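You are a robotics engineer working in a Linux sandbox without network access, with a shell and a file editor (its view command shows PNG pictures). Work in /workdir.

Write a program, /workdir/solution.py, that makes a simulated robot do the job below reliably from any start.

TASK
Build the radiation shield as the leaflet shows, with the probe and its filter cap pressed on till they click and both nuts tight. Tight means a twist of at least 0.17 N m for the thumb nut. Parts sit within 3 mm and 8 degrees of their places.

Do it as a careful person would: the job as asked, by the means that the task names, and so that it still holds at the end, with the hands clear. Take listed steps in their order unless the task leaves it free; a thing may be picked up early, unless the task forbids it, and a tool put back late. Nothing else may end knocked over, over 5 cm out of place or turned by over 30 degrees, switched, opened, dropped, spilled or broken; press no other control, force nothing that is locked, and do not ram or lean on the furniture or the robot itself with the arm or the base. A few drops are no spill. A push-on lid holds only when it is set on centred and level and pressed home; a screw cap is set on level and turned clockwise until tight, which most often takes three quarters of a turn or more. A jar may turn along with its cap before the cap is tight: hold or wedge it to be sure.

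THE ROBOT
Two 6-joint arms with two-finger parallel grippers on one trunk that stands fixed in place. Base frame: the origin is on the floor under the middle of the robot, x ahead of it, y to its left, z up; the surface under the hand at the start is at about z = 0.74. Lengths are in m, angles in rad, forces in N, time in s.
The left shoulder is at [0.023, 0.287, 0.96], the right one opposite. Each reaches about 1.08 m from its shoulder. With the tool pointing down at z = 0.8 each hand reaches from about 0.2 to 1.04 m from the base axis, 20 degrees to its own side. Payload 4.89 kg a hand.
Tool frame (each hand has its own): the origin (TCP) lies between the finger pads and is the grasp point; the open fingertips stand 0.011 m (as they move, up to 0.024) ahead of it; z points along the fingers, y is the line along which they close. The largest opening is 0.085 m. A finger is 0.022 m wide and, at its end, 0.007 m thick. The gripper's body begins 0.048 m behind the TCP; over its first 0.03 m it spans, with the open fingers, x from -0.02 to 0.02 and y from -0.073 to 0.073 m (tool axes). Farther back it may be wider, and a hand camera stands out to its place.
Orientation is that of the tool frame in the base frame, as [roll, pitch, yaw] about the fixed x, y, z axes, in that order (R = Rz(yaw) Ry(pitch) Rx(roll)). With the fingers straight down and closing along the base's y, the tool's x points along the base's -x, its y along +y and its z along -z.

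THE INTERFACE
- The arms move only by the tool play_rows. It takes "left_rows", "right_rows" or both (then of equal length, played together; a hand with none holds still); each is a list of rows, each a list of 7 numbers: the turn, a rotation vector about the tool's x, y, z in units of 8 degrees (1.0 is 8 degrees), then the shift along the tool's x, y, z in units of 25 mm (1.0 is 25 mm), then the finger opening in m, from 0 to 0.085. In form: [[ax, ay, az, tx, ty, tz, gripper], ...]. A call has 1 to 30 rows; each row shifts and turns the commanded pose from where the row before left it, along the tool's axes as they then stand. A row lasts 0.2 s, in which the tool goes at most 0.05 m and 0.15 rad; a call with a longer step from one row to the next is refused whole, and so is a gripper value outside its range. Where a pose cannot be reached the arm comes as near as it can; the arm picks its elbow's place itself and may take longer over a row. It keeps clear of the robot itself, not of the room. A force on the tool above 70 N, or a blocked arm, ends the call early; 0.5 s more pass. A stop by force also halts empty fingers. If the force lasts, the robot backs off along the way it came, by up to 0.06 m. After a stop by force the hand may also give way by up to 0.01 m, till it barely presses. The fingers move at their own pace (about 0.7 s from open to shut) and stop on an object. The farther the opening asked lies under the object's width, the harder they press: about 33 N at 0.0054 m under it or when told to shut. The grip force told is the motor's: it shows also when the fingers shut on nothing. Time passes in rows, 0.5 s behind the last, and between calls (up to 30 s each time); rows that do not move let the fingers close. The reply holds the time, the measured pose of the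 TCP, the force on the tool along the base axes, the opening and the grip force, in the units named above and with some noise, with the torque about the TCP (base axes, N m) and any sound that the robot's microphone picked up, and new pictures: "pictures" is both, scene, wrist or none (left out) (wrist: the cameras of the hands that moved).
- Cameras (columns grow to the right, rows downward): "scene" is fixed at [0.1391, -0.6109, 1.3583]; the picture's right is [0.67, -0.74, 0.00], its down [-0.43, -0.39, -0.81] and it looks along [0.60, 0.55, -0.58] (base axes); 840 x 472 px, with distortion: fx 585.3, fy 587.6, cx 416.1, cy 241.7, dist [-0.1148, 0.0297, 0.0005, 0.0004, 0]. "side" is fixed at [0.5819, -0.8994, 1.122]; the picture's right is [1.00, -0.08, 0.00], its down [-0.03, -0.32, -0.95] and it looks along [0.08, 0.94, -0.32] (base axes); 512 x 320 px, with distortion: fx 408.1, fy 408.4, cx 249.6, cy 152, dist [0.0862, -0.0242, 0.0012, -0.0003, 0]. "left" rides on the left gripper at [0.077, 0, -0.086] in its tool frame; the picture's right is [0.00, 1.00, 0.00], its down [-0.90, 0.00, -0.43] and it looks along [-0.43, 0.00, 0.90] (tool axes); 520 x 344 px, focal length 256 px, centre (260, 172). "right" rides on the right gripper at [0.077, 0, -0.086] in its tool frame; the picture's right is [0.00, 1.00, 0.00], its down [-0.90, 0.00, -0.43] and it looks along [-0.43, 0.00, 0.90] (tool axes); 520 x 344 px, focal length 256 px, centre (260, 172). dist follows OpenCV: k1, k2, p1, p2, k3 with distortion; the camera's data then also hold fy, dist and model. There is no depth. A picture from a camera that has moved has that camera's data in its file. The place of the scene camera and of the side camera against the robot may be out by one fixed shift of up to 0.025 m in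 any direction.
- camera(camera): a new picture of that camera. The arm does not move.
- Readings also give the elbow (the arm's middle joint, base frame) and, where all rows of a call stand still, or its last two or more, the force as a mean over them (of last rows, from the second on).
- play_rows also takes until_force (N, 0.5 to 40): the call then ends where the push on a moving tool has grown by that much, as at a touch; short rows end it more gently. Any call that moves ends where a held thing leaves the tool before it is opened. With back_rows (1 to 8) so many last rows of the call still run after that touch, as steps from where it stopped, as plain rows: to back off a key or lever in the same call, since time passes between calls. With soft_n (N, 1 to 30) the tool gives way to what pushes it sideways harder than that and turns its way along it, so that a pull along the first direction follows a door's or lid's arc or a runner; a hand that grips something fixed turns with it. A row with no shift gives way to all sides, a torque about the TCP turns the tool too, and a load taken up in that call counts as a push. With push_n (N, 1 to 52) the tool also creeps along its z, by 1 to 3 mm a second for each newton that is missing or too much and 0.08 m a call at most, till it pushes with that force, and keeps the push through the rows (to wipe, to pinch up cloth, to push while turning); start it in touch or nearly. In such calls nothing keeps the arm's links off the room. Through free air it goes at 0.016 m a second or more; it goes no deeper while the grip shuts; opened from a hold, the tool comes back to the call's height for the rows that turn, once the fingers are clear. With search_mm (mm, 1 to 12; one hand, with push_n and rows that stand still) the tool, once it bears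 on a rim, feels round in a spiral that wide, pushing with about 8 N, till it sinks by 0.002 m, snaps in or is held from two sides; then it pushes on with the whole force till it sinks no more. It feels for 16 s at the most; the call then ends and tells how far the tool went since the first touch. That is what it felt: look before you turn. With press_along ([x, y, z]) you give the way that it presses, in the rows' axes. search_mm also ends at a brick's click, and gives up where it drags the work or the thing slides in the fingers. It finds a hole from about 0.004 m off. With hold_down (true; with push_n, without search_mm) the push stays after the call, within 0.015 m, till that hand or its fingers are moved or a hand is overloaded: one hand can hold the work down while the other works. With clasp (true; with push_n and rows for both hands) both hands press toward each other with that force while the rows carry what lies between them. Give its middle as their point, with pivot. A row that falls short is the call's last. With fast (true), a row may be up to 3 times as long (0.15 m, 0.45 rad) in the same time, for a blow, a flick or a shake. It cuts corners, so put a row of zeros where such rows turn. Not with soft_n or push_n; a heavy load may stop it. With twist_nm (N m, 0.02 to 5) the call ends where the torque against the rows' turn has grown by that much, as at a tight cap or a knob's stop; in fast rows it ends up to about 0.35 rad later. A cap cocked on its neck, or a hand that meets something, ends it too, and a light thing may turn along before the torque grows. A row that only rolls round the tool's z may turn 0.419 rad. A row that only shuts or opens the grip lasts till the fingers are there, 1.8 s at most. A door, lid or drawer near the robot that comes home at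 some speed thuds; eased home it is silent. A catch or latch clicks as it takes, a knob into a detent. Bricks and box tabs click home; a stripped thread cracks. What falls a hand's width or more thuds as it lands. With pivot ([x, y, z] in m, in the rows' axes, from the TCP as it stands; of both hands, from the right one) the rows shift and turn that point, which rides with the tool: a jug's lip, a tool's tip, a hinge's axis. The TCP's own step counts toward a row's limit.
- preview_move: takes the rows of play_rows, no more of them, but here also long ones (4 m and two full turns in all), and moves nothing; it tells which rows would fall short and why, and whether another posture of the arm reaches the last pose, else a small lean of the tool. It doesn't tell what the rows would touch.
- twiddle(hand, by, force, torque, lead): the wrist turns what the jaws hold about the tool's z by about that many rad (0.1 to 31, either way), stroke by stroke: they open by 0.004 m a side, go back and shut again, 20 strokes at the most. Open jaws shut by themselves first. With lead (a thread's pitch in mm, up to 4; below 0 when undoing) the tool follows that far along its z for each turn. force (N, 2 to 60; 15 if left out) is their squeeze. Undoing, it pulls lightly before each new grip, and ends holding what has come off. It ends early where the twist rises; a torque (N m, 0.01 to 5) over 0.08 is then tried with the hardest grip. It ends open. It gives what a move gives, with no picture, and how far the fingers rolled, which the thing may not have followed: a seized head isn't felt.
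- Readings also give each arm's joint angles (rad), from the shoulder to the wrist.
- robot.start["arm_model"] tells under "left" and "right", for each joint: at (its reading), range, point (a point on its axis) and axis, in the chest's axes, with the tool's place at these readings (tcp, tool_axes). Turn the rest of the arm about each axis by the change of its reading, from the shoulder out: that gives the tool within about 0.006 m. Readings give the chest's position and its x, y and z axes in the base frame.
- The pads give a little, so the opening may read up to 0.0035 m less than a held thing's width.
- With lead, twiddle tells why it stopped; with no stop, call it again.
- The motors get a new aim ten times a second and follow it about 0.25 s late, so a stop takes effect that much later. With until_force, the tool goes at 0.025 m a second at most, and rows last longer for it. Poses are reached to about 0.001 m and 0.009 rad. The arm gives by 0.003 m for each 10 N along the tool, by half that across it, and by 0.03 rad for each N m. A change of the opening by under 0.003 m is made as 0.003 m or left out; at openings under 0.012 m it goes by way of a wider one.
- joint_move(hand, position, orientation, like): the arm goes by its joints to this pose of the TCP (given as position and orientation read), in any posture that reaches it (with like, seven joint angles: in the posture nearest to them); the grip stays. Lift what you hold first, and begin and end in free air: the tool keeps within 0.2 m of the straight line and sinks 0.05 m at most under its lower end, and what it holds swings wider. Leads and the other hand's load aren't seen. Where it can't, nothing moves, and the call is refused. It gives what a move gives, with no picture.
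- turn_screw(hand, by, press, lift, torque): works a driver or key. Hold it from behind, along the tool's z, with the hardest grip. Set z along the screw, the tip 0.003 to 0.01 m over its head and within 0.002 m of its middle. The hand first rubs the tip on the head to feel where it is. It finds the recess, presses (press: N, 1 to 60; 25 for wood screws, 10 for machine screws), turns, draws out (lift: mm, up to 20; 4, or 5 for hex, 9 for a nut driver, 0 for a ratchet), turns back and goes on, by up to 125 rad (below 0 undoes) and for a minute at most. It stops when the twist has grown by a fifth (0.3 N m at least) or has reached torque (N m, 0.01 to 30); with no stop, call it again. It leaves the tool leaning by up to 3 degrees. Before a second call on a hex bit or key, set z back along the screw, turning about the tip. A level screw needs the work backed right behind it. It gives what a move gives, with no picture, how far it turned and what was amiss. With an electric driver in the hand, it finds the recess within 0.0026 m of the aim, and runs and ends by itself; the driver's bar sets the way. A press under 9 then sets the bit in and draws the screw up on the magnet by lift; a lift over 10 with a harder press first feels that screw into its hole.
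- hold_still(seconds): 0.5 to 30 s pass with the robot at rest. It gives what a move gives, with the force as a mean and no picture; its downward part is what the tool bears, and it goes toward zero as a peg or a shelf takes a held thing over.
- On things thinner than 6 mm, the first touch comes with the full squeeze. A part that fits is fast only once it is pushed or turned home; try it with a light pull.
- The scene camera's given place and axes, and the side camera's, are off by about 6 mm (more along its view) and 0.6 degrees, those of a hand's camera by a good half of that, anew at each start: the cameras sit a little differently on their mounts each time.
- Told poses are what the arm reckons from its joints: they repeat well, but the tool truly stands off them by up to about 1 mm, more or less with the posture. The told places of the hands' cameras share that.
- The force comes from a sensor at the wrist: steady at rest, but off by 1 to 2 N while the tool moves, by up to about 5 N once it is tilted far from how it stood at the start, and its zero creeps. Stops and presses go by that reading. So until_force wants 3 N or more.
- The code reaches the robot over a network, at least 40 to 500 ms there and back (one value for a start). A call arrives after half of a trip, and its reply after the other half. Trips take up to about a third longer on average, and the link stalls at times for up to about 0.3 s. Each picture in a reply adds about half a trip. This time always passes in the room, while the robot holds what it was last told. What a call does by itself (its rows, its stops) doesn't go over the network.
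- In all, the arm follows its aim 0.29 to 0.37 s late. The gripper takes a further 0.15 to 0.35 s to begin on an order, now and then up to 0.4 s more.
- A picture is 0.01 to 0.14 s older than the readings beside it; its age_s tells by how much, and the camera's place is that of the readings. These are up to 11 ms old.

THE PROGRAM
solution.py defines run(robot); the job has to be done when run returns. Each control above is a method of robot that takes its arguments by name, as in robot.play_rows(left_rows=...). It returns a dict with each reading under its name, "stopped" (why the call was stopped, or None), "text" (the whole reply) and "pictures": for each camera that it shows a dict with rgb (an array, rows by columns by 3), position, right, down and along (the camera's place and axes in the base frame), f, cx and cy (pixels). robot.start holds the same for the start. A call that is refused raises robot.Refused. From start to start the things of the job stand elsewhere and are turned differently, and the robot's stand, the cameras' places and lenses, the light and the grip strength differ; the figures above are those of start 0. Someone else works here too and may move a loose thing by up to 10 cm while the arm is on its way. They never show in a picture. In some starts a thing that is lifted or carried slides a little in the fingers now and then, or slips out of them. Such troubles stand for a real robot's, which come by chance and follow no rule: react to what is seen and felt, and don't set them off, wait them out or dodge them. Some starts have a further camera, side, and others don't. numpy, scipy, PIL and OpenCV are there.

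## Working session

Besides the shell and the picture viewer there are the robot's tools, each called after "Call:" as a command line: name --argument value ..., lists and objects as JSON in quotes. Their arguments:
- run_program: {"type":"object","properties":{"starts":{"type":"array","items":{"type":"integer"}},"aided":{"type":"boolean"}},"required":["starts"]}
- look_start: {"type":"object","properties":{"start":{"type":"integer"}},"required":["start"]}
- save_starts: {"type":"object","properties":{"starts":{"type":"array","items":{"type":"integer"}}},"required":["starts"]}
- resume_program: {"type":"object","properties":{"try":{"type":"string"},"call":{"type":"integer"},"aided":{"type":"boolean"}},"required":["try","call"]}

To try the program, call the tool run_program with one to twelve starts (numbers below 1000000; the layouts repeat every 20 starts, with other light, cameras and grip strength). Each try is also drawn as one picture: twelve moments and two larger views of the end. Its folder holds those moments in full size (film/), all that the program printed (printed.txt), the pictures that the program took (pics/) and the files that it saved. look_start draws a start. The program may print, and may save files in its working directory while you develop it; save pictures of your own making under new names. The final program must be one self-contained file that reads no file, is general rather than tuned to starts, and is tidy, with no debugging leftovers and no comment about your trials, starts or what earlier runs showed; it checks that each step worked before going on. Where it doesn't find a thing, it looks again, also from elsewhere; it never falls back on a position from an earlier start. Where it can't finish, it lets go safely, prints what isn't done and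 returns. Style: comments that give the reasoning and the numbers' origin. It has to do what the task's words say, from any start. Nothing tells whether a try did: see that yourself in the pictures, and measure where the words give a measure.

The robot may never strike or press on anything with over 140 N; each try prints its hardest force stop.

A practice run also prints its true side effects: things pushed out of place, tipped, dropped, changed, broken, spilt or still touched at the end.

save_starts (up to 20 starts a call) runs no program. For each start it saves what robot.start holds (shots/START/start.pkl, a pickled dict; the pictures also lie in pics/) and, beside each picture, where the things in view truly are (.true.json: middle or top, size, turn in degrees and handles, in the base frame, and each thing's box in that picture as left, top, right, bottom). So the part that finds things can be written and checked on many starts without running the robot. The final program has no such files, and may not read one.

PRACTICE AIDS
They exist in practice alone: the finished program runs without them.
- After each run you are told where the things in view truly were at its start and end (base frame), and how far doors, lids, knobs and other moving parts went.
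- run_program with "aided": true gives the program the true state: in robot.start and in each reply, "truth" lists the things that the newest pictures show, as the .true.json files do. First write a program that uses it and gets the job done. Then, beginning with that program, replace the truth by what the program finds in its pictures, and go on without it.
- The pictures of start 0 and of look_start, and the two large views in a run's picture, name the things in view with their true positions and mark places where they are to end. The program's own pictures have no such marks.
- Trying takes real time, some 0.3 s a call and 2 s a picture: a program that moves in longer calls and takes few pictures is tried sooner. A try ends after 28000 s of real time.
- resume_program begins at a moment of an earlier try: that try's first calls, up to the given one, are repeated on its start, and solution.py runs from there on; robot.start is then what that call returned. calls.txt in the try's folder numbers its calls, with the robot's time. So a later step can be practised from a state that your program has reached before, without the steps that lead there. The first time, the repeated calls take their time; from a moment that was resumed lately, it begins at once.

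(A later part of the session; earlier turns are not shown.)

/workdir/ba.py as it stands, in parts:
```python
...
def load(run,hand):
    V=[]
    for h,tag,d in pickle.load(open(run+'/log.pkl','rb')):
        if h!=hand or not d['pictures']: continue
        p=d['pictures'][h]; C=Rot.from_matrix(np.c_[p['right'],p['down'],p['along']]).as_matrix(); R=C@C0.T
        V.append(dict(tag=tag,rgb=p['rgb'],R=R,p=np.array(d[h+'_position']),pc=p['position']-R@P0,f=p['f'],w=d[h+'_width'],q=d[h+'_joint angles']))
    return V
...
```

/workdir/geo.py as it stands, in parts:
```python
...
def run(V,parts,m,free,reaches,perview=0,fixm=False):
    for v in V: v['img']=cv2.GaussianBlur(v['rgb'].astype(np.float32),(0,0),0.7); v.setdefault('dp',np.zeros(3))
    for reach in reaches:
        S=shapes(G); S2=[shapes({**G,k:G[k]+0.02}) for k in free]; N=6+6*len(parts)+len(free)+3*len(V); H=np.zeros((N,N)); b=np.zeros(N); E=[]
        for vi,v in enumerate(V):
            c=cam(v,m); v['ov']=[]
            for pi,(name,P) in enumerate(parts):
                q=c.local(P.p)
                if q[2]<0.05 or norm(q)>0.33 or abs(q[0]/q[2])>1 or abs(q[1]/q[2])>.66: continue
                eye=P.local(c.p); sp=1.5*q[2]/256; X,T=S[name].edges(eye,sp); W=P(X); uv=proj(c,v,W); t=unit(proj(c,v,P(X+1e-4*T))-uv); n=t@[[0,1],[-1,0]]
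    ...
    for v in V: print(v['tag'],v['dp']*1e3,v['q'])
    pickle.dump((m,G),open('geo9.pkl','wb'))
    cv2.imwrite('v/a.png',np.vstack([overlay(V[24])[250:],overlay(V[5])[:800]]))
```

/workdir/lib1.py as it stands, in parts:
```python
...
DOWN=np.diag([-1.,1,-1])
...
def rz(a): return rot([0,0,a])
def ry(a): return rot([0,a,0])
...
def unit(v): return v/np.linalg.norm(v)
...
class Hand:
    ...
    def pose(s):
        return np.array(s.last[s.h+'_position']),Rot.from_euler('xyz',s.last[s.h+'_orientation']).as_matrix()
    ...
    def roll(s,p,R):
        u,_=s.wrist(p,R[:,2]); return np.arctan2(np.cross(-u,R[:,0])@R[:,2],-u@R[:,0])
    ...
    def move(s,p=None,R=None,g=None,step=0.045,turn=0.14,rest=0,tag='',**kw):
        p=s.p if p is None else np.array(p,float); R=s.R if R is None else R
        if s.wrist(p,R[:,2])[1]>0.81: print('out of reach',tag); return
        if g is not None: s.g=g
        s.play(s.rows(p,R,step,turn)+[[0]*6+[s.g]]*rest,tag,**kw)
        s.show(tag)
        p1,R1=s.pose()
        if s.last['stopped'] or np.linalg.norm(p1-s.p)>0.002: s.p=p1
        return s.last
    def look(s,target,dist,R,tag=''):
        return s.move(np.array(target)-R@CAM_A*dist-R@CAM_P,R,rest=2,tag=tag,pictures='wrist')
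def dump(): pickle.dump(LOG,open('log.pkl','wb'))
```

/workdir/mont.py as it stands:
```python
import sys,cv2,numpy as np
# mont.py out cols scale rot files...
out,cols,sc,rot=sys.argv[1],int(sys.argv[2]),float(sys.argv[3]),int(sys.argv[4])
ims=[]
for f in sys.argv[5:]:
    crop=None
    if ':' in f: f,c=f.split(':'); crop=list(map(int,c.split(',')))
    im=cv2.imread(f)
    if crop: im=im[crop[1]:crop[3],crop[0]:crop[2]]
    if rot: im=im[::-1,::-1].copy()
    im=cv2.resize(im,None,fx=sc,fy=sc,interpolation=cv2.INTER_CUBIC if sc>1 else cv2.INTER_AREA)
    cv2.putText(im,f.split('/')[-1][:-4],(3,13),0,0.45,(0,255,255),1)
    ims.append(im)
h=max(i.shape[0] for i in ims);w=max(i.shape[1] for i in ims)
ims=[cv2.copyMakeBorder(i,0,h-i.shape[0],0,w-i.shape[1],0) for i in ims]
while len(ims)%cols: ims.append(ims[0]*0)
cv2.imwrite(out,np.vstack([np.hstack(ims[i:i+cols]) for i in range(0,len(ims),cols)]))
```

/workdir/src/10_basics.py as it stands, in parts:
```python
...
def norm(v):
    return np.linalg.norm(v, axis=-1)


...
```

View /workdir/v/a.png

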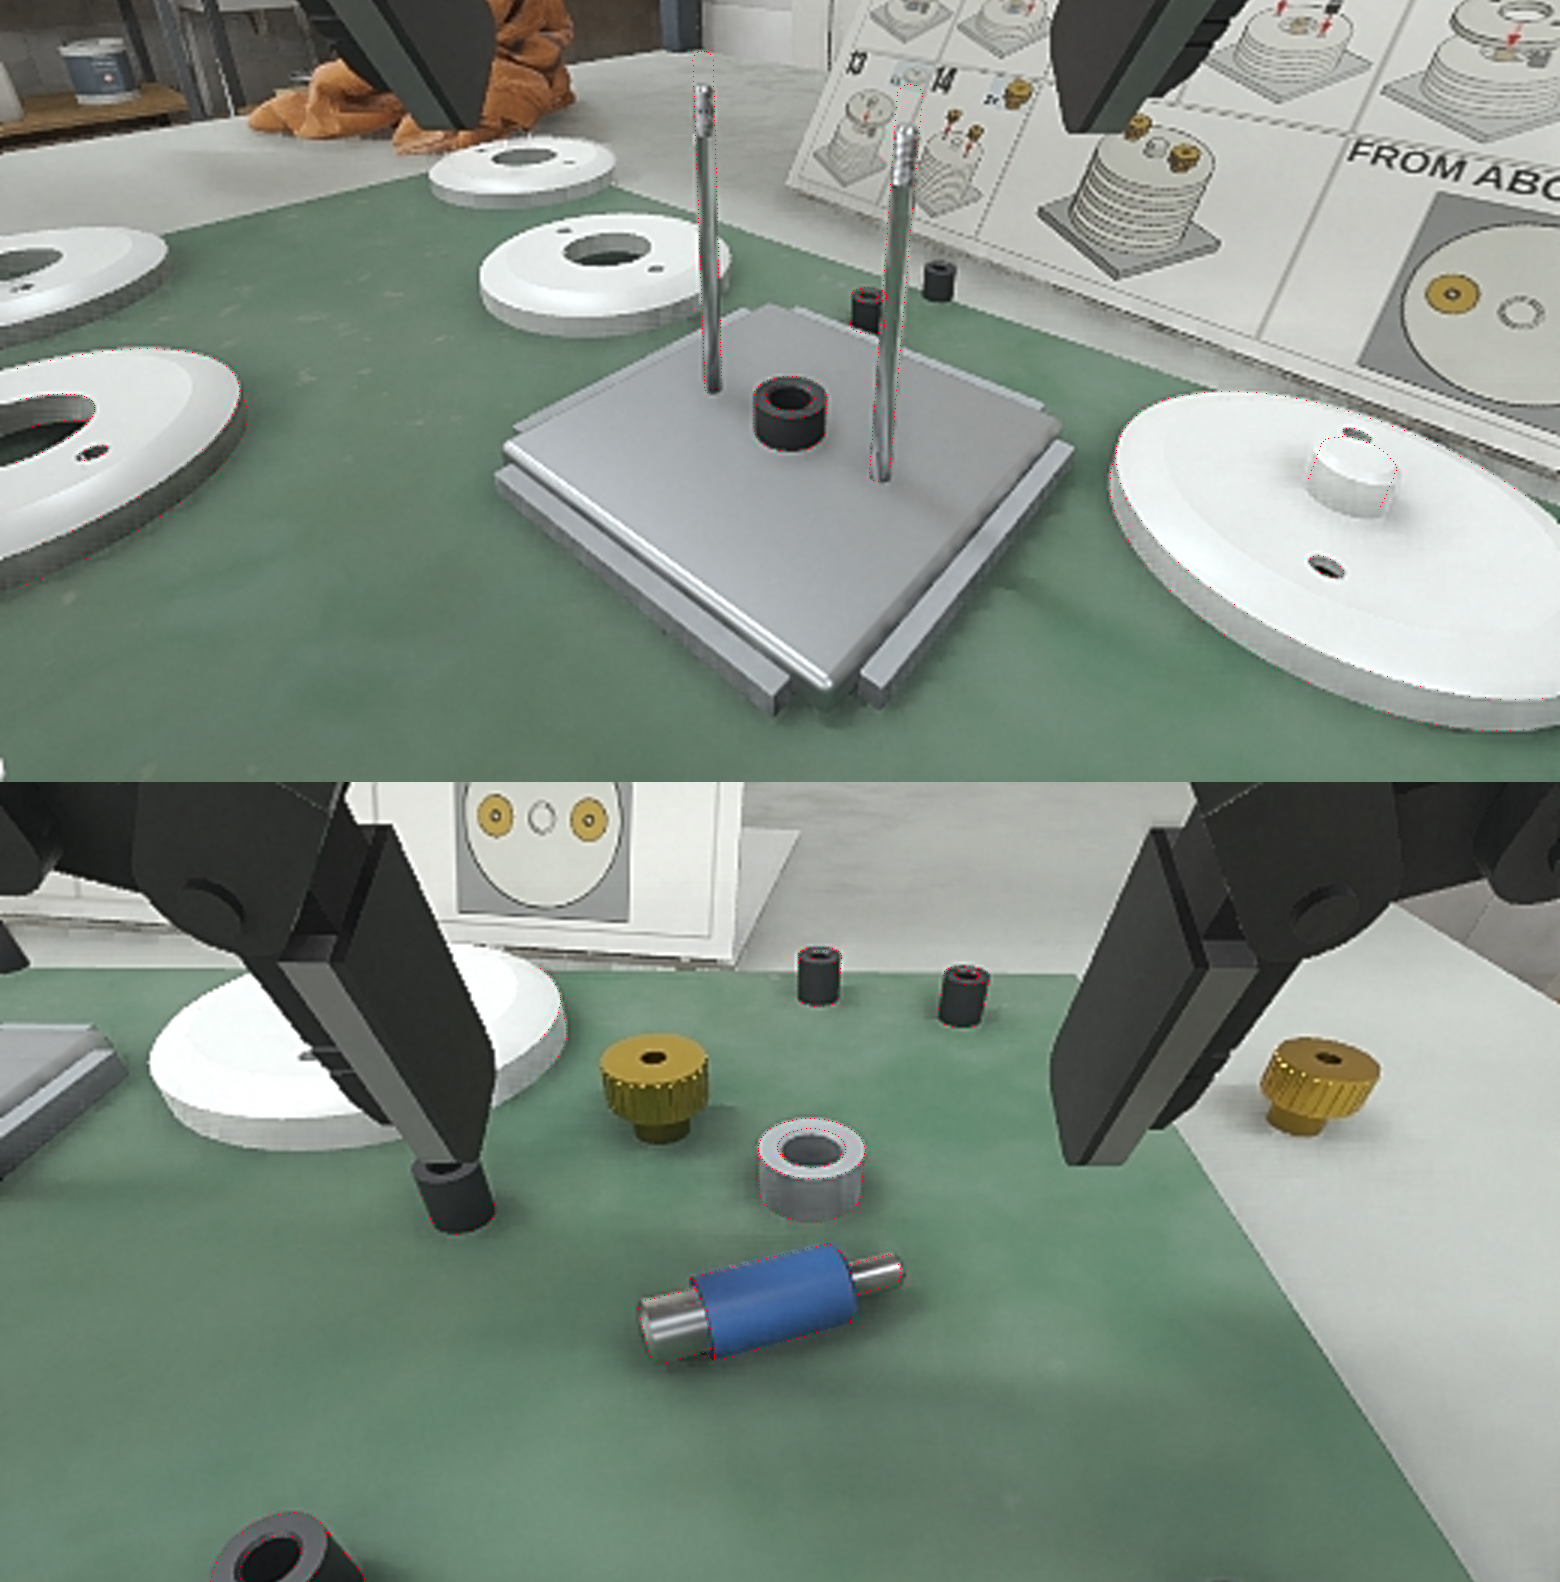

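```bash
cd /workdir; sed -i 's/rh=108.,ry=32./rh=100.,ry=33./; s/pr=54.5,pk=8./pr=55.,pk=9./; s/pc=6.,hy=32./pc=4.,hy=33./' geo.py; export OMP_NUM_THREADS=1; python3 geo.py | grep -E "^(1.2|\{|base \[4|plate|roof \[5)"; sed "s/v\['rgb'\].astype(np.float32),/255*(v['rgb'].astype(np.float32)\/255)**2.2*2,/" geo.py | sed 's/geo9.pkl/geo9lin.pkl/' > geo2.py; python3 geo2.py | grep -E "^(1.2|\{|base \[4|plate|roof \[5)"
python3 - <<'E'
s=open('lib1.py').read()
s=s.replace("if s.last['stopped'] or np.linalg.norm(p1-s.p)>0.002: s.p=p1","if s.last['stopped'] or np.linalg.norm(p1-s.p)>0.002: s.p=p1\n        if Rot.from_matrix(R1@s.R.T).magnitude()>0.03: s.R=R1")
s=s.replace("def dump()","""    def fine(s,p,R=None,n=4,tol=0.0004,tag='fine',**kw):
        p=np.array(p,float); s.move(p,R,rest=2,tag=tag,**kw)
        for i in range(n):
            e=p-s.pose()[0]
            if np.linalg.norm(e)<tol: break
            s.p=p-e; s.move(p,rest=2,tag='  corr')
    def grip(s,g,tag='grip',**kw): return s.move(g=g,tag=tag,**kw)
    def pic(s,tag,pictures='wrist'): return s.move(tag=tag,pictures=pictures)
def tip(w): return 0.011+np.sqrt(0.0575**2-(w/2-0.0055)**2)-0.044
def frame(z,x):
    z=unit(np.array(z,float)); y=unit(np.cross(z,x)); return np.c_[np.cross(y,z),y,z]
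UP=np.array([0,0,1.])
def dump()""")
open('lib1.py','w').write(s)
E
cat lib1.py > solution.py; cat >> solution.py <<'E'
def run(robot):
  try:
    L,R=Hand(robot,'left'),Hand(robot,'right')
    R.move([0.45,-0.3,1.0],DOWN)
    R.move([0.45,-0.1,0.90],DOWN)
    L.move([0.45,0.2,1.0],rz(-90*D)@DOWN)
    L.look([0.45,-0.1,0.95],0.25,rz(-90*D)@ry(-60*D)@DOWN,'handview')
    for yaw,gs in ((0,(0.016,)),(90,(0.0,0.016,0.036,0.06,0.085))):
        for g in gs:
            R.move(R=rz(yaw*D)@DOWN,g=g,rest=4,tag='shown')
            L.move(tag='handview',pictures='wrist')
    L.move([0.45,0.3,1.0],DOWN)
    # fingertip height against the mat
    R.move([0.36,-0.12,0.82],DOWN)
    for g in (0.0,0.016,0.036,0.06):
        R.move([0.36,-0.12,0.75+tip(g)+0.004],g=g,rest=3)
        R.move([0.36,-0.12,0.75+tip(g)-0.004],step=0.0005,until_force=3,tag='touch %.4f'%(0.75+tip(g)))
        R.move(tag='after')
        R.move([0.36,-0.12,0.79])
    # probe
    B=np.array([0.4498,-0.010,0.76])
    for name,foot,a,hg,top in (('probe',[.39615,-.24099,.758],[.35,-.94,0],0.029,0.012),('cap',[.34081,-.41393,.748],[.47,.88,0],0.013,0.052)):
        a=unit(np.array(a)); c=np.array(foot)+a*hg; th=25*D
        Rg=frame(-UP*np.cos(th)-a*np.sin(th),a)
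        # the low fingertip corner stands 1 mm over the ground
        corner=np.array([0.011,0,tip(0.016)]); p=c+a*0.007-UP*0.007-Rg@corner
        R.move([*R.p[:2],0.88]); R.move([*p[:2],0.88],Rg,g=0.03)
        R.fine(p+UP*0.02); R.pic(name+'pre'); R.fine(p,step=0.005,n=1); R.grip(0.0,pictures='both')
        ft=Rg.T@(foot-R.pose()[0]); ft[1]=0; at=Rg.T@a; print('in hand',ft,at)
        R.move(p+UP*0.12,step=0.02); R.pic(name+'held')
        th2=65*D; Rp=frame(-UP*np.cos(th2)+np.array([1,0,0])*np.sin(th2),UP); print(Rp@at,R.roll(B,Rp))
        pp=B+UP*top-Rp@ft
        R.move([pp[0],-0.15,0.93],Rp); R.move([*pp[:2],0.93]); R.fine(pp+UP*0.005,step=0.02); R.pic(name+'over','both')
        R.move(pp-UP*0.012,step=0.002,until_force=6,tag='in',pictures='both')
        R.move(rest=10,push_n=45,press_along=list(-at),tag='press',pictures='both')
        print(R.last['text'])
        R.grip(0.024,pictures='both')
        R.move([*R.p[:2],0.93],step=0.02); R.pic('done','both')
        R.move([0.42,-0.2,0.93],DOWN)
  finally: dump()
E
```

```text
1.2 14233 med 0.169 [-2.86 -1.35  4.37] [ 0.13  0.06 -0.32]
plate [294.79 157.74 748.86] [ 0. -0.  1.] -155.41234528575492
plate [494.74 134.8  749.14] [-0.  0.  1.] -0.1210154215609838
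base [449.78 -10.06 759.91] [-0. -0.  1.] -0.05593456482153172
{'sr': 6.96, 'sb': 3.7, 'sh': 13.76, 'pr': 55.59, 'pk': 9.62, 'pt': 44.0, 'ph': 14.58, 'pb': 19.68, 'pc': 4.56, 'hy': 32.99, 'hr': 3.33, 'kr': 7.74, 'kh': 28.44, 'br': 8.03, 'b0': 10.56, 'b1': 38.32, 'ur': 5.87, 'tr': 2.94, 'th': 50.05, 'cr': 7.95, 'ch': 19.94, 'cb': 5.26, 'nr': 12.58, 'nh': 19.94, 'nc': 9.15, 'ncr': 7.24, 'nb': 3.19, 'gr': 12.02, 'gb': 7.7, 'gh': 11.76, 'kor': 10.9, 'koh': 11.69, 'kob': 7.28, 'rr': 2.86, 'rh': 99.96, 'ry': 32.9, 'bw': 60.0}
1.2 14281 med 0.148 [-2.81 -1.36  4.41] [ 0.13  0.05 -0.33]
plate [294.84 158.24 748.72] [ 0.01 -0.01  1.  ] -155.54052477525158
plate [494.74 134.81 749.04] [-0.  0.  1.] -0.044940077162886956
base [449.77 -10.1  759.81] [-0. -0.  1.] -0.0546352781326388
{'sr': 6.98, 'sb': 3.99, 'sh': 13.92, 'pr': 55.54, 'pk': 9.66, 'pt': 44.0, 'ph': 14.63, 'pb': 19.73, 'pc': 4.64, 'hy': 32.99, 'hr': 3.47, 'kr': 8.03, 'kh': 28.18, 'br': 7.98, 'b0': 10.45, 'b1': 38.05, 'ur': 5.86, 'tr': 2.79, 'th': 50.04, 'cr': 7.98, 'ch': 19.99, 'cb': 5.35, 'nr': 12.61, 'nh': 19.89, 'nc': 9.08, 'ncr': 7.39, 'nb': 3.24, 'gr': 12.01, 'gb': 7.86, 'gh': 12.05, 'kor': 10.92, 'koh': 11.85, 'kob': 7.39, 'rr': 2.88, 'rh': 99.94, 'ry': 32.91, 'bw': 60.0}
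```

Call:
run_program --starts '[9]'

```text
start 9: the program ran to its end; ended at 182 s after 88 calls; force stops 0; side effects: none; picture: runs/005_start9/film.png
truly, at the start (base frame, m): rod spacer middle [0.578, 0.011, 0.757], turned 12.0 degrees; rod spacer middle [0.535, 0.019, 0.757], turned -8.0 degrees; louvre plate middle [0.313, 0.311, 0.757], turned 94.0 degrees; rod spacer middle [0.341, -0.323, 0.757], turned 66.0 degrees; rod spacer middle [0.285, -0.19, 0.757], turned 8.0 degrees; louvre plate middle [0.295, 0.157, 0.757], turned 115.0 degrees; rod spacer middle [0.557, -0.277, 0.757], turned 142.0 degrees; rod spacer middle [0.293, -0.362, 0.757], turned 57.0 degrees; louvre plate middle [0.552, 0.29, 0.757], turned -70.0 degrees; rod spacer middle [0.44, -0.193, 0.757], turned -139.0 degrees; rod spacer middle [0.35, -0.198, 0.757], turned 85.0 degrees; louvre plate middle [0.495, 0.135, 0.757], turned -90.0 degrees; rod spacer middle [0.299, -0.225, 0.757], turned -49.0 degrees; rod spacer middle [0.542, -0.322, 0.757], turned -153.0 degrees; shield roof middle [0.521, -0.143, 0.763], turned -179.0 degrees; air probe middle [0.405, -0.264, 0.758], turned 103.0 degrees
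truly, at the end (base frame, m): rod spacer middle [0.578, 0.011, 0.757], turned 12.0 degrees; rod spacer middle [0.535, 0.019, 0.757], turned -8.0 degrees; louvre plate middle [0.313, 0.311, 0.757], turned 94.0 degrees; rod spacer middle [0.341, -0.323, 0.757], turned 66.0 degrees; rod spacer middle [0.285, -0.19, 0.757], turned 8.0 degrees; louvre plate middle [0.295, 0.157, 0.757], turned 115.0 degrees; rod spacer middle [0.557, -0.277, 0.757], turned 142.0 degrees; rod spacer middle [0.293, -0.362, 0.757], turned 57.0 degrees; louvre plate middle [0.552, 0.29, 0.757], turned -70.0 degrees; rod spacer middle [0.44, -0.193, 0.757], turned -139.0 degrees; rod spacer middle [0.35, -0.198, 0.757], turned 85.0 degrees; louvre plate middle [0.495, 0.135, 0.757], turned -90.0 degrees; rod spacer middle [0.299, -0.225, 0.757], turned -49.0 degrees; rod spacer middle [0.542, -0.322, 0.757], turned -153.0 degrees; shield roof middle [0.521, -0.143, 0.763], turned -179.0 degrees; air probe middle [0.45, -0.01, 0.796], turned 164.0 degrees
 
r   corr t 160.3 [ 0.4296 -0.0103  0.8398] err [-0.4 -0.3  2.6] [0.  0.  0.1] F [-1.5, 5.6, -4.2] [-0.3, -0.52, -0.63] w 0.016 30.6  
r   corr t 161.7 [ 0.4296 -0.0103  0.8398] err [-0.4 -0.3  2.6] [0.  0.  0.1] F [-1.1, 5.7, -4.7] [-0.31, -0.54, -0.62] w 0.016 30.9  
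r   corr t 163.2 [ 0.4296 -0.0103  0.8398] err [-0.4 -0.3  2.6] [0.  0.  0.1] F [-1.3, 5.5, -4.5] [-0.3, -0.54, -0.61] w 0.016 31.3  
r   corr t 164.7 [ 0.4296 -0.0103  0.8398] err [-0.4 -0.3  2.6] [0.  0.  0.1] F [-1.1, 5.7, -4.5] [-0.31, -0.52, -0.64] w 0.016 30.8  
r capover t 165.8 [ 0.4296 -0.0103  0.8398] err [0. 0. 0.] [0.  0.  0.1] F [-1.6, 5.6, -4.5] [-0.31, -0.55, -0.63] w 0.016 31.0  
r in t 168.9 [ 0.4296 -0.0103  0.8398] err [-0.4 -0.3 19.6] [0.  0.  0.1] F [-1.6, 5.7, -4.6] [-0.31, -0.57, -0.64] w 0.016 31.3  
r press t 170.1 [ 0.4296 -0.0103  0.8398] err [0. 0. 0.] [0.  0.  0.1] F [-1.4, 5.8, -4.4] [-0.31, -0.53, -0.63] w 0.016 30.8  ["right hand out of reach, approached as far as the arm can: row 1 (row 1: the arm would meet the robot's body; short by 0.0 m and 0.0 rad)"]
time: 170.1
left_position: [0.4501, 0.2997, 0.9991]
left_orientation: [-3.138, 0.005, -3.142]
left_force: [0.8, 0.1, -0.2]
left_ft_torque: [0.0, 0.1, 0.0]
left_width: 0.0853
left_grasp_force: 0.0
left_joint angles: [-0.037, -0.197, 0.0, 2.122, 1.929, 1.567, -0.037]
left_elbow: [-0.023, 0.4098, 1.3768]
right_position: [0.4296, -0.0103, 0.8398]
right_orientation: [-3.14, -1.134, 0.0]
right_force: [-1.4, 5.8, -4.4]
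right_ft_torque: [-0.31, -0.53, -0.63]
right_width: 0.016
right_grasp_force: 30.8
right_joint angles: [0.906, 0.815, 0.0, 2.211, 3.95, 2.363, -2.648]
right_elbow: [0.2451, -0.172, 1.2519]
right hand out of reach, approached as far as the arm can: row 1 (row 1: the arm would meet the robot's body; short by 0.0 m and 0.0 rad)
right joints allow a turn about the tool's z of: [5.585, -0.349]
chest position: [-0.0, -0.0, 0.96]
chest axes: [[1.0, 0.0, 0.0], [0.0, 1.0, 0.0], [0.0, 0.0, 1.0]]
r grip t 171.8 [ 0.4299 -0.0104  0.8389] err [ 0.3 -0.1 -0.9] [0.  0.  0.1] F [-0.9, 5.9, -4.6] [-0.33, -0.54, -0.66] w 0.0244 0.2  
r  t 173.9 [ 0.4297 -0.0105  0.9289] err [ 0.1 -0.2 -1.1] [0.  0.  0.1] F [-1.5, 5.5, -5.6] [-0.31, -0.71, -0.63] w 0.0244 0.0  
r done t 175.0 [ 0.4298 -0.0104  0.9288] err [ 0.2 -0.1 -1.2] [0.  0.  0.1] F [-1.6, 5.3, -5.3] [-0.29, -0.68, -0.6] w 0.0244 0.1  
r  t 181.5 [ 0.4196 -0.2     0.9292] err [-0.4  0.  -0.8] [ 0.2 -0.1  0.2] F [0.0, 1.1, -0.3] [-0.18, 0.01, -0.02] w 0.0244 0.1
```

```bash
cd /workdir; tail -n +19 runs/005*/printed.txt | grep -vE "^(left_|chest)" | cut -c1-260;  ls runs/005*/pics/*.png | xargs -n1 basename | tr '\n' ' '
```

```text
r  t 43.5 [ 0.3593 -0.121   0.7774] err [-0.7 -1.  -0.8] [ 0.1 -0.  -0. ] F [0.0, 0.0, 0.8] [0.0, 0.0, 0.01] w 0.0 25.2  
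r touch 0.7742 t 46.6 [ 0.3593 -0.1211  0.7738] err [-0.7 -1.1  3.6] [ 0.1 -0.  -0. ] F [0.3, -0.1, 1.0] [0.04, 0.02, -0.01] w 0.0 25.8 stopped in row 12 (right hand): the force on the tool changed by as much as was asked; the commanded pose now lies on the ro
r after t 47.7 [ 0.3592 -0.1211  0.7738] err [-0.1  0.   0. ] [ 0.1 -0.  -0. ] F [0.3, -0.2, 0.6] [0.03, 0.04, 0.0] w 0.0 25.1  
r  t 48.8 [ 0.3605 -0.1197  0.7903] err [0.5 0.3 0.3] [ 0.1 -0.  -0. ] F [0.1, 0.6, -0.3] [-0.1, 0.0, -0.01] w 0.0 25.5  
r  t 50.5 [ 0.3602 -0.1199  0.7789] err [0.2 0.1 0.5] [ 0.1 -0.  -0. ] F [-0.4, 0.1, 0.6] [-0.05, -0.05, 0.01] w 0.016 0.1  
r touch 0.7744 t 53.5 [ 0.36   -0.1198  0.7743] err [0.  0.2 3.9] [ 0.1 -0.  -0. ] F [-0.4, -0.2, 0.4] [0.0, -0.08, 0.0] w 0.016 0.1 stopped in row 11 (right hand): the force on the tool changed by as much as was asked; the commanded pose now lies on the row's
r after t 54.6 [ 0.36   -0.1198  0.7743] err [0. 0. 0.] [ 0.1 -0.  -0. ] F [-0.7, 0.0, 0.2] [-0.03, -0.09, 0.0] w 0.016 0.0  
r  t 55.6 [ 0.3603 -0.1199  0.79  ] err [0.3 0.1 0. ] [ 0.1 -0.  -0. ] F [0.3, -0.1, -0.8] [-0.01, 0.04, -0.01] w 0.016 0.0  
r  t 57.3 [ 0.3604 -0.1199  0.7767] err [ 0.4  0.1 -0.4] [ 0.1 -0.  -0. ] F [-0.6, -0.2, -0.3] [0.02, -0.1, -0.01] w 0.0359 0.1  
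r touch 0.7731 t 60.2 [ 0.3603 -0.1197  0.7728] err [0.3 0.3 3.7] [ 0.1 -0.  -0. ] F [-0.5, -0.2, 0.5] [0.01, -0.09, 0.0] w 0.0359 0.0 stopped in row 11 (right hand): the force on the tool changed by as much as was asked; the commanded pose now lies on the row
r after t 61.2 [ 0.3603 -0.1197  0.7728] err [0. 0. 0.] [ 0.1 -0.  -0. ] F [0.0, -0.3, 0.0] [0.02, -0.01, 0.0] w 0.0359 0.1  
r  t 62.3 [ 0.3602 -0.1204  0.7898] err [ 0.2 -0.4 -0.2] [ 0.1 -0.  -0. ] F [0.1, -0.3, -0.5] [0.02, 0.01, -0.02] w 0.0359 0.0  
r  t 64.0 [ 0.36   -0.1205  0.7729] err [ 0.  -0.5 -0.1] [ 0.1 -0.  -0. ] F [-0.5, 0.0, 0.0] [-0.03, -0.08, -0.01] w 0.0601 0.0  
r touch 0.7690 t 66.9 [ 0.36   -0.1202  0.7689] err [ 0.  -0.2  3.9] [ 0.1 -0.  -0. ] F [0.6, -0.4, 0.2] [0.01, 0.06, 0.0] w 0.0601 0.4 stopped in row 11 (right hand): the force on the tool changed by as much as was asked; the commanded pose now lies on the ro
r after t 67.9 [ 0.36   -0.1202  0.7689] err [0. 0. 0.] [ 0.1 -0.  -0. ] F [-0.1, 0.1, 0.2] [-0.04, -0.03, 0.0] w 0.0601 0.3  
r  t 69.0 [ 0.3602 -0.1202  0.7899] err [ 0.2 -0.2 -0.1] [ 0.1 -0.  -0. ] F [-0.4, 0.6, -0.4] [-0.1, -0.05, -0.02] w 0.0601 0.1  
r  t 70.3 [ 0.3592 -0.1203  0.8797] err [-0.8 -0.3 -0.3] [ 0.1 -0.1 -0. ] F [-0.1, 0.5, -0.4] [-0.1, -0.02, -0.01] w 0.0601 0.1  
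r  t 74.2 [ 0.4084 -0.275   0.88  ] err [-0.4  0.1  0. ] [-0.1 -0.   0.1] F [1.4, -0.1, 0.4] [-0.03, 0.11, 0.09] w 0.03 0.1  
r fine t 75.8 [ 0.4083 -0.2752  0.7981] err [-0.5 -0.1  0.3] [-0.2 -0.  -0. ] F [1.7, -0.5, 0.9] [-0.01, 0.13, 0.1] w 0.03 0.0  
r   corr t 77.3 [ 0.4094 -0.2748  0.7974] err [ 0.6  0.3 -0.4] [-0.2 -0.  -0. ] F [1.9, -0.1, 0.6] [-0.05, 0.16, 0.12] w 0.03 0.1  
r   corr t 78.8 [ 0.4091 -0.2752  0.7981] err [ 0.3 -0.1  0.3] [-0.2 -0.  -0. ] F [2.1, -0.4, 0.5] [-0.01, 0.18, 0.11] w 0.03 0.2  
r   corr t 80.3 [ 0.4091 -0.2752  0.7981] err [ 0.3 -0.1  0.3] [-0.2 -0.  -0. ] F [2.1, -0.1, 0.7] [-0.06, 0.18, 0.11] w 0.03 0.0  
r   corr t 81.8 [ 0.4082 -0.2746  0.7971] err [-0.6  0.5 -0.7] [-0.2 -0.  -0. ] F [1.7, -0.5, 0.8] [-0.01, 0.14, 0.09] w 0.03 0.1  
r probepre t 82.8 [ 0.4082 -0.2746  0.7971] err [-0.6  0.5 -0.7] [-0.2 -0.  -0. ] F [2.1, -0.7, 0.4] [0.04, 0.19, 0.11] w 0.03 0.1  
r fine t 85.2 [ 0.4083 -0.2747  0.7774] err [-0.5  0.4 -0.4] [-0.2 -0.  -0. ] F [2.1, -0.1, 1.1] [-0.07, 0.17, 0.13] w 0.03 0.1  
r   corr t 86.7 [ 0.4091 -0.2753  0.7775] err [ 0.3 -0.2 -0.3] [-0.2 -0.  -0. ] F [1.9, -0.1, 1.1] [-0.08, 0.13, 0.1] w 0.03 0.1  
r grip t 88.4 [ 0.4091 -0.2753  0.7775] err [ 0.3 -0.2 -0.3] [-0.2 -0.  -0. ] F [2.0, 0.1, 1.1] [-0.1, 0.17, 0.13] w 0.0155 30.4  
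in hand [-0.025   0.      0.0332] [ 0.9063  0.     -0.4226]
r  t 90.7 [ 0.4085 -0.2751  0.898 ] err [-0.3 -0.   0.2] [-0.2 -0.  -0. ] F [2.3, -0.4, 0.0] [0.02, 0.22, 0.12] w 0.0155 30.6  
r probeheld t 91.7 [ 0.4087 -0.2751  0.8978] err [-0.1 -0.  -0. ] [-0.2 -0.  -0. ] F [1.9, -0.1, 0.1] [-0.04, 0.17, 0.11] w 0.0155 30.7  
[-0. -0.  1.] -2.6770378044219423
r  t 96.3 [ 0.4301 -0.1505  0.9301] err [-0.2 -0.5  0.1] [0.3 0.  0.3] F [-1.4, 5.0, -5.2] [-0.27, -0.63, -0.56] w 0.0155 30.9  
r  t 98.0 [ 0.4297 -0.0098  0.9298] err [-0.6  0.2 -0.2] [ 0.   0.  -0.1] F [-1.1, 5.6, -5.3] [-0.31, -0.62, -0.64] w 0.0155 30.5  
r fine t 99.9 [ 0.4301 -0.0097  0.8392] err [-0.2  0.3 25.5] [0.1 0.  0. ] F [-1.4, 5.0, -4.5] [-0.26, -0.54, -0.54] w 0.0155 31.5  ["right hand out of reach, approached as far as the arm can: row 5 (row 5: the arm would meet the robot's body; short by 0.006 m
r   corr t 100.9 [ 0.43   -0.0098  0.8393] err [-0.3  0.2 25.6] [0.1 0.  0. ] F [-1.6, 5.3, -4.8] [-0.28, -0.59, -0.58] w 0.0155 31.2  ["right hand out of reach, approached as far as the arm can: row 1 (row 1: the arm would meet the robot's body; short by 0.02
r   corr t 102.0 [ 0.4301 -0.0098  0.8393] err [-0.2  0.2 25.6] [0.1 0.  0. ] F [-1.5, 5.1, -5.0] [-0.26, -0.6, -0.56] w 0.0155 31.1  ["right hand out of reach, approached as far as the arm can: row 1 (row 1: the arm would meet the robot's body; short by 0.026
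r   corr t 103.1 [ 0.4301 -0.0098  0.8393] err [-0.2  0.2 25.6] [0.1 0.  0. ] F [-1.4, 5.0, -4.9] [-0.25, -0.59, -0.54] w 0.0155 31.2  ["right hand out of reach, approached as far as the arm can: row 1 (row 1: the arm would meet the robot's body; short by 0.02
r   corr t 104.2 [ 0.43   -0.0098  0.8393] err [-0.3  0.2 25.6] [0.1 0.  0. ] F [-1.2, 4.8, -4.8] [-0.25, -0.57, -0.51] w 0.0155 30.8  ["right hand out of reach, approached as far as the arm can: row 1 (row 1: the arm would meet the robot's body; short by 0.02
r probeover t 105.2 [ 0.4301 -0.0098  0.8393] err [0.1 0.  0. ] [0.1 0.  0. ] F [-1.4, 5.0, -4.7] [-0.26, -0.56, -0.53] w 0.0155 30.4  
r in t 110.8 [ 0.43   -0.0098  0.8393] err [-0.3  0.2 42.6] [0.1 0.  0. ] F [-1.4, 5.1, -4.9] [-0.26, -0.58, -0.55] w 0.0155 31.3  
r press t 112.0 [ 0.43   -0.0098  0.8393] err [0. 0. 0.] [0.1 0.  0. ] F [-1.3, 5.3, -4.8] [-0.27, -0.57, -0.57] w 0.0155 31.1  ["right hand out of reach, approached as far as the arm can: row 1 (row 1: the arm would meet the robot's body; short by 0.0 m and 0
time: 112.0
right_position: [0.43, -0.0098, 0.8393]
right_orientation: [-3.138, -1.134, -0.003]
right_force: [-1.3, 5.3, -4.8]
right_ft_torque: [-0.27, -0.57, -0.57]
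right_width: 0.0155
right_grasp_force: 31.1
right_joint angles: [0.908, 0.817, 0.0, 2.208, 3.946, 2.367, -2.644]
right_elbow: [0.245, -0.172, 1.2509]
right hand out of reach, approached as far as the arm can: row 1 (row 1: the arm would meet the robot's body; short by 0.0 m and 0.0 rad)
right joints allow a turn about the tool's z of: [5.585, -0.349]
r grip t 113.7 [ 0.43   -0.0098  0.8393] err [0. 0. 0.] [0.1 0.  0. ] F [-1.2, 5.3, -4.7] [-0.28, -0.56, -0.58] w 0.0244 0.1  
r  t 115.8 [ 0.4301 -0.01    0.9291] err [ 0.1 -0.2 -0.9] [0.1 0.  0. ] F [-1.0, 5.4, -5.9] [-0.29, -0.7, -0.62] w 0.0244 0.1  
r done t 116.9 [ 0.43   -0.0099  0.9295] err [ 0.  -0.1 -0.5] [0.1 0.  0. ] F [-1.5, 5.6, -5.7] [-0.3, -0.73, -0.64] w 0.0244 0.0  
r  t 123.5 [ 0.42   -0.2001  0.9297] err [ 0.  -0.1 -0.3] [-0.   0.  -0.1] F [0.3, 1.0, -0.1] [-0.17, 0.04, -0.01] w 0.0244 0.1  
r  t 124.8 [ 0.4203 -0.1997  0.8797] err [ 0.3  0.3 -0.3] [-0.   0.  -0.1] F [0.3, 0.5, -0.2] [-0.08, 0.03, -0.01] w 0.0244 0.1  
r  t 129.1 [ 0.3508 -0.3956  0.8791] err [ 0.4  0.4 -0.9] [0.  0.2 0. ] F [-0.5, -0.4, 0.6] [0.1, -0.03, -0.05] w 0.0304 0.0  
r fine t 130.9 [ 0.3506 -0.3963  0.7875] err [ 0.2 -0.3 -0.3] [-0.  -0.2  0. ] F [-0.8, -0.1, 1.5] [0.1, -0.12, -0.02] w 0.0304 0.1  
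r   corr t 132.4 [ 0.3506 -0.3963  0.7876] err [ 0.2 -0.3 -0.2] [-0.  -0.2  0. ] F [-0.6, -0.4, 1.7] [0.14, -0.1, -0.04] w 0.0304 0.1  
r   corr t 133.9 [ 0.3504 -0.3948  0.7872] err [-0.   1.2 -0.6] [-0.  -0.2  0. ] F [-0.6, -0.8, 1.2] [0.17, -0.08, -0.06] w 0.0304 0.0  
r   corr t 135.4 [ 0.3506 -0.3962  0.7885] err [ 0.2 -0.2  0.7] [-0.  -0.2  0. ] F [-0.6, -0.7, 1.6] [0.17, -0.09, -0.05] w 0.0304 0.0  
r   corr t 136.9 [ 0.3507 -0.3963  0.7877] err [ 0.3 -0.3 -0.1] [-0.  -0.2  0. ] F [-0.4, -0.7, 1.0] [0.15, -0.05, -0.05] w 0.0304 0.0  
r cappre t 137.9 [ 0.3507 -0.3963  0.7877] err [ 0.3 -0.3 -0.1] [-0.  -0.2  0. ] F [-0.5, -0.6, 1.2] [0.14, -0.07, -0.04] w 0.0304 0.1  
r fine t 140.3 [ 0.3504 -0.3962  0.7678] err [-0.  -0.2 -0. ] [-0.  -0.2  0. ] F [-0.2, -0.1, 0.5] [0.03, -0.02, -0.04] w 0.0304 0.1  
r grip t 142.0 [ 0.3504 -0.3962  0.7678] err [-0.  -0.2 -0. ] [-0.  -0.2  0. ] F [0.0, -0.1, 1.1] [0.06, -0.01, -0.06] w 0.016 31.0  
in hand [-0.0099  0.      0.0265] [ 0.9063 -0.     -0.4226]
r  t 144.3 [ 0.3501 -0.3965  0.8876] err [-0.3 -0.5 -0.2] [-0.  -0.2  0. ] F [-0.9, -0.3, 0.1] [0.06, -0.1, -0.03] w 0.016 30.5  
r capheld t 145.4 [ 0.3501 -0.3965  0.8874] err [-0.3 -0.5 -0.4] [-0.  -0.2  0. ] F [-0.5, -0.2, 0.1] [0.05, -0.05, -0.05] w 0.016 30.6  
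[-0.  0.  1.] -2.6770378044219423
r  t 154.8 [ 0.4297 -0.1504  0.93  ] err [-0.3 -0.4  0. ] [ 0.2 -0.  -0.1] F [-1.1, 4.9, -5.0] [-0.26, -0.6, -0.55] w 0.016 31.1  
r  t 156.5 [ 0.4296 -0.0101  0.9296] err [-0.4 -0.1 -0.4] [0.  0.  0.2] F [-2.2, 4.8, -5.4] [-0.24, -0.71, -0.52] w 0.016 31.0  
r fine t 158.8 [ 0.4296 -0.0103  0.8397] err [-0.4 -0.3  2.5] [0.  0.  0.1] F [-1.5, 6.0, -4.5] [-0.34, -0.54, -0.68] w 0.016 30.3  
r   corr t 160.3 [ 0.4296 -0.0103  0.8398] err [-0.4 -0.3  2.6] [0.  0.  0.1] F [-1.5, 5.6, -4.2] [-0.3, -0.52, -0.63] w 0.016 30.6  
r   corr t 161.7 [ 0.4296 -0.0103  0.8398] err [-0.4 -0.3  2.6] [0.  0.  0.1] F [-1.1, 5.7, -4.7] [-0.31, -0.54, -0.62] w 0.016 30.9  
r   corr t 163.2 [ 0.4296 -0.0103  0.8398] err [-0.4 -0.3  2.6] [0.  0.  0.1] F [-1.3, 5.5, -4.5] [-0.3, -0.54, -0.61] w 0.016 31.3  
r   corr t 164.7 [ 0.4296 -0.0103  0.8398] err [-0.4 -0.3  2.6] [0.  0.  0.1] F [-1.1, 5.7, -4.5] [-0.31, -0.52, -0.64] w 0.016 30.8  
r capover t 165.8 [ 0.4296 -0.0103  0.8398] err [0. 0. 0.] [0.  0.  0.1] F [-1.6, 5.6, -4.5] [-0.31, -0.55, -0.63] w 0.016 31.0  
r in t 168.9 [ 0.4296 -0.0103  0.8398] err [-0.4 -0.3 19.6] [0.  0.  0.1] F [-1.6, 5.7, -4.6] [-0.31, -0.57, -0.64] w 0.016 31.3  
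r press t 170.1 [ 0.4296 -0.0103  0.8398] err [0. 0. 0.] [0.  0.  0.1] F [-1.4, 5.8, -4.4] [-0.31, -0.53, -0.63] w 0.016 30.8  ["right hand out of reach, approached as far as the arm can: row 1 (row 1: the arm would meet the robot's body; short by 0.0 m and 0.
time: 170.1
right_position: [0.4296, -0.0103, 0.8398]
right_orientation: [-3.14, -1.134, 0.0]
right_force: [-1.4, 5.8, -4.4]
right_ft_torque: [-0.31, -0.53, -0.63]
right_width: 0.016
right_grasp_force: 30.8
right_joint angles: [0.906, 0.815, 0.0, 2.211, 3.95, 2.363, -2.648]
right_elbow: [0.2451, -0.172, 1.2519]
right hand out of reach, approached as far as the arm can: row 1 (row 1: the arm would meet the robot's body; short by 0.0 m and 0.0 rad)
right joints allow a turn about the tool's z of: [5.585, -0.349]
r grip t 171.8 [ 0.4299 -0.0104  0.8389] err [ 0.3 -0.1 -0.9] [0.  0.  0.1] F [-0.9, 5.9, -4.6] [-0.33, -0.54, -0.66] w 0.0244 0.2  
r  t 173.9 [ 0.4297 -0.0105  0.9289] err [ 0.1 -0.2 -1.1] [0.  0.  0.1] F [-1.5, 5.5, -5.6] [-0.31, -0.71, -0.63] w 0.0244 0.0  
r done t 175.0 [ 0.4298 -0.0104  0.9288] err [ 0.2 -0.1 -1.2] [0.  0.  0.1] F [-1.6, 5.3, -5.3] [-0.29, -0.68, -0.6] w 0.0244 0.1  
r  t 181.5 [ 0.4196 -0.2     0.9292] err [-0.4  0.  -0.8] [ 0.2 -0.1  0.2] F [0.0, 1.1, -0.3] [-0.18, 0.01, -0.02] w 0.0244 0.1  
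000_left.png 000_right.png 000_scene.png 000_side.png 005_left.png 008_left.png 011_left.png 013_left.png 016_left.png 018_left.png 021_left.png 055_right.png 059_right.png 059_scene.png 061_right.png 071_right.png 071_scene.png 072_right.png 072_scene.png 073_right.png 073_scene.png 074_right.png 074_scene.png 076_right.png 076_scene.png 087_right.png 090_right.png 090_scene.png 092_right.png 103_right.png 103_scene.png 104_right.png 104_scene.png 105_right.png 105_scene.png 106_right.png 106_scene.png 108_right.png 108_scene.png 
```

```bash
cd /workdir; P=runs/005_start9/pics; python3 mont.py v/a.png 3 1.9 1 $(for n in 055 061 071 074 076 092 103 106 108; do echo $P/${n}_right.png:120,100,400,320; done);  python3 mont.py v/b.png 2 1.6 1 $P/0{05,11,13,21}_left.png; grep -o "stopped in row 12.*" runs/005*/printed.txt; python3 -c "
import pickle
for h,t,d in pickle.load(open('runs/004_start9/log.pkl','rb'))[5:6]: print(d['left_joint angles'])"
```

```text
stopped in row 12 (right hand): the force on the tool changed by as much as was asked; the commanded pose now lies on the row's line, as far along as the tool got ["stopped in row 12 (right hand): the force on the tool changed by as much as was asked; the commanded pose now lies on the row's line, as far along as the tool got"]
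[-0.318, -0.37, 0.0, 2.773, 2.403, 1.407, 0.005]
```

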